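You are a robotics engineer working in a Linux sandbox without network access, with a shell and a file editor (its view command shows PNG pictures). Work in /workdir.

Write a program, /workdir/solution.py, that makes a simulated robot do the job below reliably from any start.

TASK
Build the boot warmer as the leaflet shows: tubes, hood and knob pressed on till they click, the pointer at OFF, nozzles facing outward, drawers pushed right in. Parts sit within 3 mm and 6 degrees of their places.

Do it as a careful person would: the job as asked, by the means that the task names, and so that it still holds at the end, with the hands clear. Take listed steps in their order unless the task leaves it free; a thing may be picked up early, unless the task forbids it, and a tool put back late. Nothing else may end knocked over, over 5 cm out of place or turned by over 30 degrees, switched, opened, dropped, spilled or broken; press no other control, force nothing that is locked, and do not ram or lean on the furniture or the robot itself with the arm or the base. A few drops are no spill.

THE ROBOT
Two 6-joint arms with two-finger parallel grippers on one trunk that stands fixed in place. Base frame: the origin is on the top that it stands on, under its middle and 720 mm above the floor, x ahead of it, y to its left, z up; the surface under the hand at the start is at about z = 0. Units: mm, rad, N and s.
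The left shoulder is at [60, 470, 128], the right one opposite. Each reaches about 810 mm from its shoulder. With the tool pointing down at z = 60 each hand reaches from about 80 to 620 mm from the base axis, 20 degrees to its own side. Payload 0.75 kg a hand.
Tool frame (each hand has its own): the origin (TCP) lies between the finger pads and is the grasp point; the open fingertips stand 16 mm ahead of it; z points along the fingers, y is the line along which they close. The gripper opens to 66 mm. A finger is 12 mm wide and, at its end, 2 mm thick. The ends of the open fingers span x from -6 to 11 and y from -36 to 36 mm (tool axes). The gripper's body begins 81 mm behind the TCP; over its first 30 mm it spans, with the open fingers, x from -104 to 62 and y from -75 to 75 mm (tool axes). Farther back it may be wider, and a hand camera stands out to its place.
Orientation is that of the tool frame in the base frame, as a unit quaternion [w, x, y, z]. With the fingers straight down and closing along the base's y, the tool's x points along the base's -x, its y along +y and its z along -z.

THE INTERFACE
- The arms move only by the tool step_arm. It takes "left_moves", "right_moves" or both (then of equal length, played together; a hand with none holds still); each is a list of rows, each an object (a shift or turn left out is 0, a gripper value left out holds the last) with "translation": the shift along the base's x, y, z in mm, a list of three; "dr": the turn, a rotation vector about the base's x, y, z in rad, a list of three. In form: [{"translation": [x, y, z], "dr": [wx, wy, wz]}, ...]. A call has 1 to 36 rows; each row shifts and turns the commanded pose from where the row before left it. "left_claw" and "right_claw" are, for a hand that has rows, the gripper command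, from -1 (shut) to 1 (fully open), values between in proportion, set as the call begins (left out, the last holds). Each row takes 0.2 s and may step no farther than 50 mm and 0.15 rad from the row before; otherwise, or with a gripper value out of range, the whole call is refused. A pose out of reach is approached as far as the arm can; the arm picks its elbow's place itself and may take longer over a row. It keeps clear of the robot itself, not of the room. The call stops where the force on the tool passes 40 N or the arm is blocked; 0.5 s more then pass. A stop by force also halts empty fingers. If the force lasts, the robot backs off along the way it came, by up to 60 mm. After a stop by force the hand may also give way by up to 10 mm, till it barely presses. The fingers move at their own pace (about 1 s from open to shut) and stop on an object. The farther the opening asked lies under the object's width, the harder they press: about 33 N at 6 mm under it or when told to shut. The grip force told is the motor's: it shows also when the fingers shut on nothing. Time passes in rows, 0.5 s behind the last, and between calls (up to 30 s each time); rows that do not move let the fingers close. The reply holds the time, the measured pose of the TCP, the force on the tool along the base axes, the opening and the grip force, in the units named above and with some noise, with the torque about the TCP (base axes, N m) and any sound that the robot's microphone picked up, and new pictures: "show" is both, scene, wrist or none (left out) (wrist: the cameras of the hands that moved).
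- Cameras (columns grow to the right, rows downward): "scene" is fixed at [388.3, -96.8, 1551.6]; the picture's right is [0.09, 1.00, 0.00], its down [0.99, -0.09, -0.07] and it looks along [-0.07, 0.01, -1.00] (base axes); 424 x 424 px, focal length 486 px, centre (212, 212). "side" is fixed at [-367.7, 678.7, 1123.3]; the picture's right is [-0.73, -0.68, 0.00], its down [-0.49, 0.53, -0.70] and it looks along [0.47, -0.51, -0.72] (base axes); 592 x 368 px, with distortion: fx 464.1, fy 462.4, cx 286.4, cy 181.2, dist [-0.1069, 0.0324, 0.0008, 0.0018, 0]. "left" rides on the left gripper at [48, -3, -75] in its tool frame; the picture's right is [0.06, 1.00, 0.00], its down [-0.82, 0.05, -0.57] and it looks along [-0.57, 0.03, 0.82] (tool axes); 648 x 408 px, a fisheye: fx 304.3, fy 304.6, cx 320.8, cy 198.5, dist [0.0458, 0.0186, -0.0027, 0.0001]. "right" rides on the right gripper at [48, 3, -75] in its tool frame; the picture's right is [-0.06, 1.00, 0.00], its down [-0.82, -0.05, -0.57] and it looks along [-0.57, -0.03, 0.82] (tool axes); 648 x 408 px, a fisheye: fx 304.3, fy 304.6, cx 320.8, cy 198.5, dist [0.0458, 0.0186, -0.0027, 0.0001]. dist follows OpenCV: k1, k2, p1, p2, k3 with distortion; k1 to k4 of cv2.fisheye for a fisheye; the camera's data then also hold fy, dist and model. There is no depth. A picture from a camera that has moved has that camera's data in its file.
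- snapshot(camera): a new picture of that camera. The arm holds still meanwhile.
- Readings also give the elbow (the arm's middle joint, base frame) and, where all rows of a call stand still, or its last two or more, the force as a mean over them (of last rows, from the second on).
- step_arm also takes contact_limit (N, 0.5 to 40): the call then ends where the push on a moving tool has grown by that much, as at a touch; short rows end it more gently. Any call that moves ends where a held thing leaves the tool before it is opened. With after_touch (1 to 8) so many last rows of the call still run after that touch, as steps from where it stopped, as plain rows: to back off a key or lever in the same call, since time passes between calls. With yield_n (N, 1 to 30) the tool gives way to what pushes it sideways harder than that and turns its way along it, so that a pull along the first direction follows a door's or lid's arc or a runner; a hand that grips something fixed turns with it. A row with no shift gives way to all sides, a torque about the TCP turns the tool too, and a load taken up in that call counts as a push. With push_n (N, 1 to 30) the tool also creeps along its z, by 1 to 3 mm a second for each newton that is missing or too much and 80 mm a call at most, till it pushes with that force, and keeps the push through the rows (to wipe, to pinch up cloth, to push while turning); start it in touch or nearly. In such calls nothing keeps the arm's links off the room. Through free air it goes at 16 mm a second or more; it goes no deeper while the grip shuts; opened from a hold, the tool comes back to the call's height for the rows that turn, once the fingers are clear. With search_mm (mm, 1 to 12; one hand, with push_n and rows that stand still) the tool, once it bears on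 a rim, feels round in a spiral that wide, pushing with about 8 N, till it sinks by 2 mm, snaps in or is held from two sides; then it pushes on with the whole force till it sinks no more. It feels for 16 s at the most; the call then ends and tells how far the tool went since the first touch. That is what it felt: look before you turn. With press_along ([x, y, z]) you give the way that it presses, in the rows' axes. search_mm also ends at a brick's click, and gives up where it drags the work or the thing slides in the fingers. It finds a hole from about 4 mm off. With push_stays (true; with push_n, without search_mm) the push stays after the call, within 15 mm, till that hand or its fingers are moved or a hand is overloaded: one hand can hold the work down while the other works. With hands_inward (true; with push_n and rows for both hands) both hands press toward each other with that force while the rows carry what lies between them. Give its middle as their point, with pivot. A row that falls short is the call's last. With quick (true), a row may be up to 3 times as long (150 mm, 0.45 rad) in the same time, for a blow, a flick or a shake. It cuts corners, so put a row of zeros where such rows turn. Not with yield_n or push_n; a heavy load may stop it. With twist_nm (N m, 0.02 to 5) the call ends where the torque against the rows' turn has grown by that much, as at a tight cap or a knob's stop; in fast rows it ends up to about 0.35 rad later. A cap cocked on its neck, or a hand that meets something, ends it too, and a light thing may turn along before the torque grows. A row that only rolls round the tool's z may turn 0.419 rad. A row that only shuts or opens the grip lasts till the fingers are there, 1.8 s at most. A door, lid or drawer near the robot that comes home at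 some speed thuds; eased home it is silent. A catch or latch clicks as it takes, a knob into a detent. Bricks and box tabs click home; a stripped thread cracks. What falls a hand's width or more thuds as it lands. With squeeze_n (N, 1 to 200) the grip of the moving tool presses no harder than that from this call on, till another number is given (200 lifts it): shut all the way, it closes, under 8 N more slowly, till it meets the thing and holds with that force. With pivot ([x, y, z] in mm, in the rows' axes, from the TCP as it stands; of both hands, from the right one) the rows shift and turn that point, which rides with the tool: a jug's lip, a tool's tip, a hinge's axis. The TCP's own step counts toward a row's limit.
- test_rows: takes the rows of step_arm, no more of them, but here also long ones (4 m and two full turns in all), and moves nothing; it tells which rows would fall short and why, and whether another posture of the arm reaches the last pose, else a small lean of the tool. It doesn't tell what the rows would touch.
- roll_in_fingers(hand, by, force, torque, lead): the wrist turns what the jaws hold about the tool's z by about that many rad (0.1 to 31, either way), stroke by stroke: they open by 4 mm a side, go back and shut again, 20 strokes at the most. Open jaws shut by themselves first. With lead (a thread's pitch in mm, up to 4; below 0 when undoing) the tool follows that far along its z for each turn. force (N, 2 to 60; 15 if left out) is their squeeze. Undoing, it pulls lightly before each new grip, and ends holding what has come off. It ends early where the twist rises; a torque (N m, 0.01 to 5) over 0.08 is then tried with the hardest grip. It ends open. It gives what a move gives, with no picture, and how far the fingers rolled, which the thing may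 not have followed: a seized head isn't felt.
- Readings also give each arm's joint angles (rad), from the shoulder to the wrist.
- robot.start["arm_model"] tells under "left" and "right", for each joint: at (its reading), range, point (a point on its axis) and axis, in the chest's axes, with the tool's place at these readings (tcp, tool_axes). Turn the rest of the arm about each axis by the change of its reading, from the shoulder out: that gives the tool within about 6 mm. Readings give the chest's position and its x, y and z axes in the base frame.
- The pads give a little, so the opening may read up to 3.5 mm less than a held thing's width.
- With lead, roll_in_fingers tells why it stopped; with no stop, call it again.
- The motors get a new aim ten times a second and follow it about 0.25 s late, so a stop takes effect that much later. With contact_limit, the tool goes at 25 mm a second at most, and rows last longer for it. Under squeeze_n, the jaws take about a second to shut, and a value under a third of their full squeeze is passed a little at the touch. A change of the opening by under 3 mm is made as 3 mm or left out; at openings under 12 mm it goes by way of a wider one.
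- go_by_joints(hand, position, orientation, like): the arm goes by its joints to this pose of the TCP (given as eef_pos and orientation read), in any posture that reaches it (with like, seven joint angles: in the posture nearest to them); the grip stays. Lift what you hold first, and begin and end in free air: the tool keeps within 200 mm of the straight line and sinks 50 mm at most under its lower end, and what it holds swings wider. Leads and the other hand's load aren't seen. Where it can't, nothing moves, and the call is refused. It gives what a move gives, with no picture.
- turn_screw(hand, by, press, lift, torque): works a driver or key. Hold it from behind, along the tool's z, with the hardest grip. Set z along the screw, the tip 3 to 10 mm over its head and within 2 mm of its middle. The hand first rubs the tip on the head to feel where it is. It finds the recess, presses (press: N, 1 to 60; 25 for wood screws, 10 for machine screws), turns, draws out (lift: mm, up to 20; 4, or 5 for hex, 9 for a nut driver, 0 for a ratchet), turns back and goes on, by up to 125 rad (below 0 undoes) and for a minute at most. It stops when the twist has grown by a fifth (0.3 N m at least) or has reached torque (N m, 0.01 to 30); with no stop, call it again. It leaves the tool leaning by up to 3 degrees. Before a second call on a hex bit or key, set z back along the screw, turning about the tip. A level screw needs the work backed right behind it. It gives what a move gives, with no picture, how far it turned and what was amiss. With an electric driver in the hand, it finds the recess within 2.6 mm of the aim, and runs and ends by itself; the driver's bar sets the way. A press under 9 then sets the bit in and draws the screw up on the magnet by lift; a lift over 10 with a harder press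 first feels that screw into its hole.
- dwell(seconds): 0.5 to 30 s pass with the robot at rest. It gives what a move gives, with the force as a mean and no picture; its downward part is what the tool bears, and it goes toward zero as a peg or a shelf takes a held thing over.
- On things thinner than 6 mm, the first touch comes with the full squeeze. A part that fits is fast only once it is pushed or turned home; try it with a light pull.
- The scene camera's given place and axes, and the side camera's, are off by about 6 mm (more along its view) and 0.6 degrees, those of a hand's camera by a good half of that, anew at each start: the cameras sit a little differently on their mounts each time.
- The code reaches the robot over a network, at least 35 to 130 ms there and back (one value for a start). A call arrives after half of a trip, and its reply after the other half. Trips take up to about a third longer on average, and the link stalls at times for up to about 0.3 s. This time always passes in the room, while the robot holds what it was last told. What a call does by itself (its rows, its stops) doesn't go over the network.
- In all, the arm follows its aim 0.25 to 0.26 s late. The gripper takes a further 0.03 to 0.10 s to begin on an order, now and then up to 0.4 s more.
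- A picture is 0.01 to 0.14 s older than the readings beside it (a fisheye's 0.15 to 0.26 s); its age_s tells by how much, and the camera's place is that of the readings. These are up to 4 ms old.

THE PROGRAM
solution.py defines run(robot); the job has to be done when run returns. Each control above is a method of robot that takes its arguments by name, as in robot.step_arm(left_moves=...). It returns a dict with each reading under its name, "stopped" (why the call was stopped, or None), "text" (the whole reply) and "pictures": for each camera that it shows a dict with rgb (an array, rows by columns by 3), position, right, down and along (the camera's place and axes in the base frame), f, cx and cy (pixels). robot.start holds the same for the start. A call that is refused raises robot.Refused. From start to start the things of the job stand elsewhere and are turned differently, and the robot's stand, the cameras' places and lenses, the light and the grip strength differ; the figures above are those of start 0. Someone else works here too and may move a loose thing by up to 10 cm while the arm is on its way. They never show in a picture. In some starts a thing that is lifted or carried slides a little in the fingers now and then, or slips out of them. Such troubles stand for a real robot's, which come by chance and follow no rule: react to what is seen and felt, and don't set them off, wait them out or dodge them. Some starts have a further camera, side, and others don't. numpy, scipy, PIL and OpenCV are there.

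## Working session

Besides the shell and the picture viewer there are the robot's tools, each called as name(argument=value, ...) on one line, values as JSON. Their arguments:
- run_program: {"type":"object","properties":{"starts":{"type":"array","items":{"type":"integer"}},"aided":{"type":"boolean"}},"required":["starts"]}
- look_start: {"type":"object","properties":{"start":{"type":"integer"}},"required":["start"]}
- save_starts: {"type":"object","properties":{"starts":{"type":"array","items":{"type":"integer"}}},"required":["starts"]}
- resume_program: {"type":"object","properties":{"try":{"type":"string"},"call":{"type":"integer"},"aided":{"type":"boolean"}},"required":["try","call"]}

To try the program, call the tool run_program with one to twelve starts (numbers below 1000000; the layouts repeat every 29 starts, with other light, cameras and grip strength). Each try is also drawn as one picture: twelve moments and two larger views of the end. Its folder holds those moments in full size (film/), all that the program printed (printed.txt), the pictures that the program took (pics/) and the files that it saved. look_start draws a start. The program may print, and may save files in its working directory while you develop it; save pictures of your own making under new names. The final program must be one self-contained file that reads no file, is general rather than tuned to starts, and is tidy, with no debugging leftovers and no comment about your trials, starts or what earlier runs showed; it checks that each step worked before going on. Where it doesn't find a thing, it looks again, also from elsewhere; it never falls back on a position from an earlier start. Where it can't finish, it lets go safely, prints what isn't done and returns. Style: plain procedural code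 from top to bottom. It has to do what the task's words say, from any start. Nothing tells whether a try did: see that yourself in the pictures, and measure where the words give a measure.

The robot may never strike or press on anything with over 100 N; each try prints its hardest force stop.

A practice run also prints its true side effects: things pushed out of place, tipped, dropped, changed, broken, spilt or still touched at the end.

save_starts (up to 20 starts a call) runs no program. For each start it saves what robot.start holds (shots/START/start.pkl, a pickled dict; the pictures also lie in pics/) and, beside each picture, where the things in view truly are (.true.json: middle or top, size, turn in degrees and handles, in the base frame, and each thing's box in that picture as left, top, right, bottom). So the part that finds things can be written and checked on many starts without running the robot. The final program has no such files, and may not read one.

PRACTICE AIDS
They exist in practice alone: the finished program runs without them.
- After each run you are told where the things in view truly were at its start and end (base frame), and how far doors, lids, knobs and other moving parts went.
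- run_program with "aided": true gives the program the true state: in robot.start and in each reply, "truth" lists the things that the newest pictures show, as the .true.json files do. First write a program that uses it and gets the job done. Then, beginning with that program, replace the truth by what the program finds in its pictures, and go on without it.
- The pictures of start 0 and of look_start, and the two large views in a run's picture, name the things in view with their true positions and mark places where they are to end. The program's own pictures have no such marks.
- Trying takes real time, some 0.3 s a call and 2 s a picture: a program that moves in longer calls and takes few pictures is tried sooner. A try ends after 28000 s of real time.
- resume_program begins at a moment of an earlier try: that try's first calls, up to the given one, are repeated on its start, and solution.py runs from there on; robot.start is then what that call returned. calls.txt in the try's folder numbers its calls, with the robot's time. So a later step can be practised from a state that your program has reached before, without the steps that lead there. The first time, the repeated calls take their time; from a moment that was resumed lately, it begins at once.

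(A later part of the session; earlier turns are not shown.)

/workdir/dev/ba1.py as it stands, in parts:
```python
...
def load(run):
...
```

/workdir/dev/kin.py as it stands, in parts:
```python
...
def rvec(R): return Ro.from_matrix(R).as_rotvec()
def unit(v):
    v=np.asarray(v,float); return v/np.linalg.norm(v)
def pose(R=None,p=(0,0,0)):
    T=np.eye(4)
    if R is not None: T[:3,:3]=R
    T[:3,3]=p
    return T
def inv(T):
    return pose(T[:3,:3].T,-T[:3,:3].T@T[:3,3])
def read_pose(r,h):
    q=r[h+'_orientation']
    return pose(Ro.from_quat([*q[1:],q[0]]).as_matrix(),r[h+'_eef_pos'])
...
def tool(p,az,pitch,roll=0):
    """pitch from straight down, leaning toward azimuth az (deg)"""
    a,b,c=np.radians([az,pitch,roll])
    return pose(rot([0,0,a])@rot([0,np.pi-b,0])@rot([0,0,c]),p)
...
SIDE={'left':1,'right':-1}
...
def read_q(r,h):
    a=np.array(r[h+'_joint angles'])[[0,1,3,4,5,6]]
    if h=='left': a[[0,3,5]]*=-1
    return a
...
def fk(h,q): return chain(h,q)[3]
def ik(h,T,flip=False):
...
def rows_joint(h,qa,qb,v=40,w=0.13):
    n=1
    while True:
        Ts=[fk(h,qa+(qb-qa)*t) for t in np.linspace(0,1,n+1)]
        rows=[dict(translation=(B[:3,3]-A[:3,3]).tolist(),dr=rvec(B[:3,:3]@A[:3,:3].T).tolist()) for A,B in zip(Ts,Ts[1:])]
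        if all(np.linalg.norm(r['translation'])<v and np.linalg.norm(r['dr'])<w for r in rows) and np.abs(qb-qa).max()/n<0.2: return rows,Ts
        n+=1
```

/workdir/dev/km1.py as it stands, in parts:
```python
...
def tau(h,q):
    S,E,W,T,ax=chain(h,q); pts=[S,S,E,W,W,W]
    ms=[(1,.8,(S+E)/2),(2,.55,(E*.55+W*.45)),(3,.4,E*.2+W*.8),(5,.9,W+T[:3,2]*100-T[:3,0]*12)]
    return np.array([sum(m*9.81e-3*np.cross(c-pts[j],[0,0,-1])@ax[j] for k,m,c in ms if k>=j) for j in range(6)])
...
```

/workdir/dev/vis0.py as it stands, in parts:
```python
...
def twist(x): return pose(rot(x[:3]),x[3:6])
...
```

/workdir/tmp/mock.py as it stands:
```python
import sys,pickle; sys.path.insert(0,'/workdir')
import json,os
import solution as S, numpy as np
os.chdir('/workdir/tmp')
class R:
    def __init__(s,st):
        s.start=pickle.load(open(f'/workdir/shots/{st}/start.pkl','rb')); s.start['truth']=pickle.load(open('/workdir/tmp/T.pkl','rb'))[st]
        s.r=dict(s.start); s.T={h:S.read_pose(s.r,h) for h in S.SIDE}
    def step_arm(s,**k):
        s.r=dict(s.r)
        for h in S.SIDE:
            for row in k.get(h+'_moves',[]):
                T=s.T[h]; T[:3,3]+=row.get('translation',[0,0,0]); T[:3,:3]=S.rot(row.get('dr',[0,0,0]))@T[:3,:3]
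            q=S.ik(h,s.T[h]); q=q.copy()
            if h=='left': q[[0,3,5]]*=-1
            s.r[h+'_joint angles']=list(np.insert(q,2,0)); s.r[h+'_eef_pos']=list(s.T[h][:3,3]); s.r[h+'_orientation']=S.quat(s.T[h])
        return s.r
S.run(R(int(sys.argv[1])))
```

```bash
cd /workdir; cat > dev/km2.py <<'E'
import sys; sys.path.insert(0,'/workdir/dev')
from vis0 import *
exec(open('dev/km1.py').read().split('for run in')[0])
for run in ('005_start6','005_start24'):
  for h in SIDE:
    D=[(read_q(v['r'],h),read_pose(v['r'],h),pose(None,v['B'])@v['T'],pose(None,v['B'])@v['T0']) for v in V if v['run']==run and v['h']==h]
    for name,sg in(('t',[.06]*6+[.007]*3+[3]*3+[1e-5]*3+[30]*3+[1e-6]*6),('rt',[.06]*6+[.007]*3+[3]*3+[.02]*3+[30]*3+[1e-6]*6),('t+sag',[.06]*6+[.007]*3+[3]*3+[1e-5]*3+[30]*3+[.01]*6)):
      sg=np.array(sg)
      def f(x,pr=1):
        x=x*sg; o=[]
        for q,Tr,C,C0 in D:
            S=pose(None,[60,470*SIDE[h],128]); M=S@twist(x[12:18])@inv(S)@fk(h,q+x[:6]+x[18:]*tau(h,q))@inv(fk(h,q))@Tr@twist(x[6:12])@inv(Tr)@C0
            o.append(np.r_[rvec(C[:3,:3]@M[:3,:3].T)/.0015,(C[:3,3]-M[:3,3])/.4])
        return np.r_[np.ravel(o),x/sg] if pr else np.array(o)
      x=least_squares(f,np.zeros(24),loss='soft_l1').x; r=f(x,0); x=x*sg
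      print(run,h,name,'%.2f %.2f'%(np.degrees(np.median(np.linalg.norm(r[:,:3],axis=1))*.0015),np.median(np.linalg.norm(r[:,3:],axis=1))*.4),'off',np.degrees(x[:6]),'cam',np.degrees(x[6:9]),x[9:12],'base',np.degrees(x[12:15]),x[15:18],np.degrees(x[18:]) if 'sag' in name else '')
E
python3 dev/km2.py
```

```text
005_start6 left t 0.20 0.94 off [ 1.27 -0.28 -0.12 -4.95 -2.36 -0.75] cam [-0.02 -0.16 -0.03] [-6.28 -2.57  4.07] base [-0.  0.  0.] [-7.37  6.98 -1.4 ] 
005_start6 left rt 0.12 0.62 off [ 1.21 -0.22 -0.18 -4.5  -2.35 -0.62] cam [-0.06 -0.15 -0.03] [-6.48 -2.45  4.6 ] base [-0.3   0.42  0.13] [-9.86  5.57 -0.22] 
005_start6 left t+sag 0.19 0.87 off [ 1.28 -0.11  2.22 -4.97 -2.42 -0.73] cam [-0.02 -0.17 -0.02] [-6.25 -2.58  3.88] base [-0.  0.  0.] [-7.2   6.59 -1.5 ] [ 0.   -0.03 -0.5   0.11  0.15 -0.74]
005_start6 right t 0.15 0.54 off [-0.13  0.47 -0.52  0.48 -1.74  2.92] cam [-0.09 -0.2   0.03] [1.83 0.36 0.62] base [ 0. -0.  0.] [-8.57  0.14 -0.34] 
005_start6 right rt 0.10 0.53 off [-0.07  1.14 -0.35  0.44 -1.74  2.98] cam [-0.12 -0.16  0.02] [1.75 0.44 1.47] base [ 0.72 -0.46 -0.01] [-8.    0.35 -0.24] 
005_start6 right t+sag 0.11 0.64 off [-0.1   0.34 -0.47  0.43 -1.7   2.95] cam [-0.09 -0.19  0.03] [ 1.95  0.39 -0.02] base [ 0.  0. -0.] [-8.31  0.21 -1.07] [ 0.    0.01 -0.01 -0.49 -0.26 -0.34]
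005_start24 left t 0.15 0.53 off [ 1.01  0.11 -0.57 -3.01 -0.71 -0.56] cam [-0.21 -0.41 -0.01] [-0.3   1.39  2.5 ] base [-0.  0.  0.] [-4.44  2.09 -1.5 ] 
005_start24 left rt 0.13 0.59 off [ 0.91  0.74 -0.46 -2.91 -0.73 -0.57] cam [-0.21 -0.4   0.  ] [-0.4   1.36  3.07] base [-0.68 -0.33  0.1 ] [-4.55  1.67 -1.28] 
005_start24 left t+sag 0.14 0.61 off [ 0.99  0.3  -0.86 -2.99 -0.73 -0.57] cam [-0.2  -0.41  0.  ] [-0.24  1.36  2.18] base [-0.  0. -0.] [-4.58  2.46 -1.21] [ 0.   -0.01  0.05 -0.32 -0.18 -1.35]
005_start24 right t 0.15 0.72 off [-0.43 -0.26 -0.13  2.09 -1.57 -0.2 ] cam [ 0.11 -0.26 -0.  ] [ 4.26  4.5  -5.1 ] base [ 0.  0. -0.] [-2.59 -4.06 -2.05] 
005_start24 right rt 0.11 0.52 off [-0.5  -0.07 -0.15  1.73 -1.63 -0.38] cam [ 0.16 -0.28  0.  ] [ 4.12  4.44 -4.51] base [ 0.33  0.28 -0.05] [-5.13 -2.9  -0.83] 
005_start24 right t+sag 0.15 0.69 off [-0.45 -0.17  1.74  2.08 -1.61 -0.23] cam [ 0.12 -0.26 -0.  ] [ 4.3   4.52 -5.35] base [0. 0. 0.] [-2.5  -3.7  -2.35] [ 0.   -0.02 -0.4  -0.07  0.18 -0.48]
```

```bash
cd /workdir; cat > dev/e3.py <<'E'
LOG=[]
def run(robot):
    last=[robot.start]; TR=robot.start['truth']
    B=[np.array(t['centre']) for t in TR if 'base' in t['name']][0]
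    def rec(r,tag):
        last[0]=r; LOG.append((tag,r)); return r
    def go(Ts,tag=None,claw=None):
        R={h:rows_joint(h,read_q(last[0],h),ik(h,T),48,.145)[0] for h,T in Ts.items()}; n=max(map(len,R.values()))+1
        R={h:r+[{}]*(n-len(r)) for h,r in R.items()}
        for i in range(0,n,36):
            r=robot.step_arm(**{h+'_moves':R[h][i:i+36] for h in R},**({'show':'wrist'} if tag and i+36>=n else {}))
        rec(r,tag)
        if r['stopped']: print(r['stopped'])
    def safe(T,h):
        P=np.array([[x,y,z] for x in(-104,62) for y in(-75,75) for z in(-81,-140)])@T[:3,:3].T+T[:3,3]
        return P[:,2].min()>100 and T[2,3]>72 and (P[:,0]<500+P[:,2]*0.65).all() and P[:,0].min()>60 and (P[:,1]*SIDE[h]>B[1]*SIDE[h]+20).all() and P[:,1].min()>-640
    rng=np.random.default_rng(1)
    go({h:tool([300,400*SIDE[h],280],0,0) for h in SIDE})
    for c in (0.5,0,-0.5,-1,1):
        rec(robot.step_arm(left_moves=[{}]*6,right_moves=[{}]*6,left_claw=c,right_claw=c,show='wrist'),'claw')
    plan={}
    for h in SIDE:
        q0=read_q(last[0],h); plan[h]=[]
        ts=[t for t in TR if (t['centre'][1]-B[1])*SIDE[h]>60 and t['size'][0]<200]
        ts=[dict(name='well',centre=B+[-20,SIDE[h]*20,45])]+ts
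        for t in ts:
            c=np.array(t['centre'],float); got=[]
            for k in range(3):
                best=None
                for _ in range(4000):
                    T=tool([0,0,0],rng.uniform(-180,180),rng.uniform(0,45),rng.uniform(-180,180)); T[:3,3]=c-T[:3,:3]@[12,0,62+35*('long' in t['name'])+rng.uniform(0,25)]
                    q=ik(h,T)
                    if q is None or q[4]<0.35 or q[2]<0.5 or q[4]>2.1 or abs(q[5])>2.9 or abs(q[3])>2.6: continue
                    d=unit(c-T[:3,3]-T[:3,:3]@[48,0,-75]); s=min([np.linalg.norm(d-g) for g in got]+[.9])-abs(q-q0).max()*.12
                    if (best is None or s>best[0]) and all(safe(u,h) or (t['name']=='well' or not got and len(plan[h])<4) and u[2,3]>130 for u in rows_joint(h,q0,q,60,.4)[1][1:]): best=(s,T,q,d)
                if best is None: print('no',h,t['name']); continue
                plan[h].append((t['name'],best[1])); q0=best[2]; got.append(best[3])
    H={h:tool([300,400*SIDE[h],280],0,0) for h in SIDE}
    for n,T in plan['right'][:3]: go({'right':T},{'right':n})
    go({'right':plan['right'][3][1]})
    for n,T in plan['left'][:3]: go({'left':T},{'left':n})
    for i in range(3,max(map(len,plan.values()))):
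        go({h:plan[h][i][1] for h in SIDE if i<len(plan[h])},{h:plan[h][i][0] for h in SIDE if i<len(plan[h])})
    rec(robot.step_arm(left_moves=[dict(translation=[0,0,40])]*3,right_moves=[dict(translation=[0,0,40])]*3),None)
    go({h:tool([B[0],B[1]+150*SIDE[h],170],-60*SIDE[h],10) for h in SIDE})
    for ax in range(3):
        for d in (1,1,1,1,1,1,-1,-1,-1,-1,-1,-1,-1,-1):
            rec(robot.step_arm(**{h+'_moves':[dict(translation=(np.eye(3)[ax]*d*1.5).tolist())] for h in SIDE}),'step')
    pickle.dump(LOG,open('log.pkl','wb'))
E
cat dev/kin.py dev/e3.py > solution.py
time timeout 200 python3 tmp/mock.py 24; python3 - <<'E'
import pickle
T=pickle.load(open('/workdir/tmp/T.pkl','rb'))
import json,glob
for s in (4,17,21,27,11):
    print(s,{tuple(t['centre']) for f in glob.glob(f'/workdir/shots/{s}/pics/*.true.json') for t in json.load(open(f))['things'] if t['size'][0]>200})
E
```

```text
4 {(295.0, 25.0, 14.0), (295.0, 25.0, 49.0)}
17 {(295.0, 25.0, 14.0), (295.0, 25.0, 49.0)}
21 {(295.0, 25.0, 14.0), (295.0, 25.0, 49.0)}
27 {(295.0, 25.0, 14.0), (295.0, 25.0, 49.0)}
11 {(345.0, -75.0, 49.0), (619.0, 310.0, 133.0)}
real	0m25.160s
user	0m25.288s
sys	0m0.044s
```

run_program(starts=[24], aided=true)

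```text
start 24: the program ran to its end; ended at 162 s after 78 calls; force stops 0; side effects: none; picture: runs/006_start24/film.png
truly, at the start (base frame, mm): orange nozzle middle [442.0, 135.0, 27.0], turned -52.0 degrees; orange nozzle middle [445.0, -187.0, 24.0], turned -32.0 degrees; orange nozzle middle [439.0, 270.0, 49.0], turned 0.0 degrees; orange nozzle middle [484.0, -354.0, 21.0], turned 78.0 degrees; white filter cartridge middle [376.0, 281.0, 31.0], turned -74.0 degrees; blue drip drawer middle [187.0, 172.0, 20.0], turned 74.0 degrees; white filter cartridge middle [266.0, -336.0, 31.0], turned -22.0 degrees; blue drip drawer middle [245.0, -239.0, 22.0], turned -90.0 degrees; long air tube middle [338.0, 415.0, 23.0], turned 142.0 degrees; long air tube middle [417.0, -456.0, 23.0], turned -168.0 degrees; short air tube middle [296.0, 416.0, 22.0], turned 136.0 degrees; short air tube middle [291.0, -477.0, 23.0], turned -20.0 degrees; grey filter hood middle [189.0, 374.0, 21.0], turned 174.0 degrees; red timer knob middle [192.0, -393.0, 15.0], turned 31.0 degrees; boot warmer base middle [345.0, -25.0, 49.0], turned -90.0 degrees; beige work board middle [345.0, -25.0, 14.0], turned -90.0 degrees
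truly, at the end (base frame, mm): orange nozzle middle [442.0, 135.0, 27.0], turned -52.0 degrees; orange nozzle middle [445.0, -187.0, 24.0], turned -32.0 degrees; orange nozzle middle [431.0, 254.0, 56.0], turned -32.0 degrees; orange nozzle middle [484.0, -354.0, 21.0], turned 78.0 degrees; white filter cartridge middle [376.0, 281.0, 31.0], turned -74.0 degrees; blue drip drawer middle [187.0, 172.0, 20.0], turned 74.0 degrees; white filter cartridge middle [266.0, -336.0, 31.0], turned -22.0 degrees; blue drip drawer middle [245.0, -239.0, 22.0], turned -90.0 degrees; long air tube middle [338.0, 415.0, 23.0], turned 142.0 degrees; long air tube middle [417.0, -456.0, 23.0], turned -168.0 degrees; short air tube middle [296.0, 416.0, 22.0], turned 136.0 degrees; short air tube middle [291.0, -477.0, 23.0], turned -20.0 degrees; grey filter hood middle [189.0, 374.0, 21.0], turned 174.0 degrees; red timer knob middle [192.0, -393.0, 15.0], turned 31.0 degrees; boot warmer base middle [345.0, -25.0, 49.0], turned -90.0 degrees; beige work board middle [345.0, -25.0, 14.0], turned -90.0 degrees
```

```bash
cd /workdir; python3 - <<'E'
import pickle,cv2,numpy as np
L=pickle.load(open('runs/006_start24/log.pkl','rb'))
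T=[]
for i,(t,r) in enumerate(L):
    if isinstance(t,dict):
        for h,n in t.items():
            im=r['pictures'][h]['rgb'][0:240,170:470,::-1]; im=cv2.resize(im,None,fx=1.1,fy=1.1,interpolation=cv2.INTER_CUBIC).copy()
            cv2.putText(im,f'{i}{h[0]}',(3,18),0,.6,(0,255,255),2); T.append((n,im))
T.sort(key=lambda a:a[0]); T=[t[1] for t in T]; print(len(T))
for k in range(2):
    U=T[k*24:k*24+24]
    while len(U)%6: U.append(U[0]*0)
    cv2.imwrite(f'tmp/{"ab"[k]}.png',np.vstack([np.hstack(U[i:i+6]) for i in range(0,len(U),6)]))
np.set_printoptions(precision=1,suppress=True,linewidth=200)
S=[r for t,r in L if t=='step']
for h in('left','right'):
    P=np.array([r[h+'_eef_pos'] for r in S]); print(h); print((P-P[0]).T)
print([r['left_opening'] for t,r in L if t=='claw'])
E
```

```text
48
left
[[ 0.   0.3  2.3  3.4  5.6  7.5  7.4  7.4  5.7  5.2  3.   0.7 -0.4 -0.6 -1.7 -2.8 -2.9 -3.1 -2.8 -1.7 -1.7 -2.9 -3.2 -3.  -3.2 -3.3 -3.6 -2.7 -2.9 -2.7 -3.3 -3.5 -3.5 -3.2 -3.2 -2.7 -2.3 -2.2 -2.6
  -2.5 -2.6 -2.4]
 [ 0.  -0.3 -0.4 -0.9 -0.9 -0.6 -0.4 -0.5 -0.7 -1.3 -1.6 -2.1 -2.4 -2.3 -0.8  0.3  0.4  2.6  4.5  6.   6.1  5.3  4.8  3.4  1.8  0.2 -1.4 -2.9 -2.7 -3.2 -4.  -3.8 -3.8 -4.  -4.  -4.5 -5.1 -5.3 -4.5
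  -4.7 -4.9 -5. ]
 [ 0.  -0.1 -0.1 -0.2 -0.4 -0.5 -0.5 -0.5 -2.4 -2.4 -4.1 -5.6 -6.6 -6.1 -6.8 -7.1 -6.8 -6.4 -5.8 -6.  -6.  -5.9 -5.7 -4.1 -2.6 -0.1 -0.3 -0.2 -0.1  1.9  3.7  4.5  5.   7.   7.1  7.2  7.4  5.9  3.6
   2.7  1.4  0.9]]
right
[[ 0.   1.4  3.   4.6  6.4  8.   8.2  8.2  6.9  6.2  4.9  3.3  2.6  0.7 -0.6 -0.6 -1.6 -2.  -2.5 -2.  -2.3 -2.2 -1.7 -1.2 -0.6 -0.1 -0.3 -0.4  0.  -0.8 -1.4 -1.8 -2.  -2.  -1.9 -1.3 -0.8 -0.1 -0.1
  -0.4 -0.1  0.2]
 [ 0.   1.   0.5  1.4  1.2  0.7  0.7  0.8  1.8  2.2  2.5  2.5  2.1  1.9  3.   3.3  4.2  5.1  7.2  8.2  8.6  8.6  8.2  7.7  5.5  3.6  2.2  1.6  0.7 -0.3 -0.9 -1.2 -1.1 -1.3 -1.2 -0.6 -0.2  0.2  0.2
   0.   0.3  0.6]
 [ 0.  -0.1 -0.6 -0.5  0.3 -0.7 -0.6 -0.6 -0.5 -0.6 -1.3 -3.3 -4.  -4.4 -4.2 -4.1 -3.8 -3.6 -2.1 -0.6 -0.4 -0.4 -0.4 -0.6 -2.  -3.3 -4.3 -4.2 -3.6 -3.4 -2.6 -2.3 -1.4  0.3  0.6  0.9  1.1  1.4 -0.3
  -1.9 -2.1 -2.2]]
[49.9, 33.1, 16.0, 0.0, 65.5]
```

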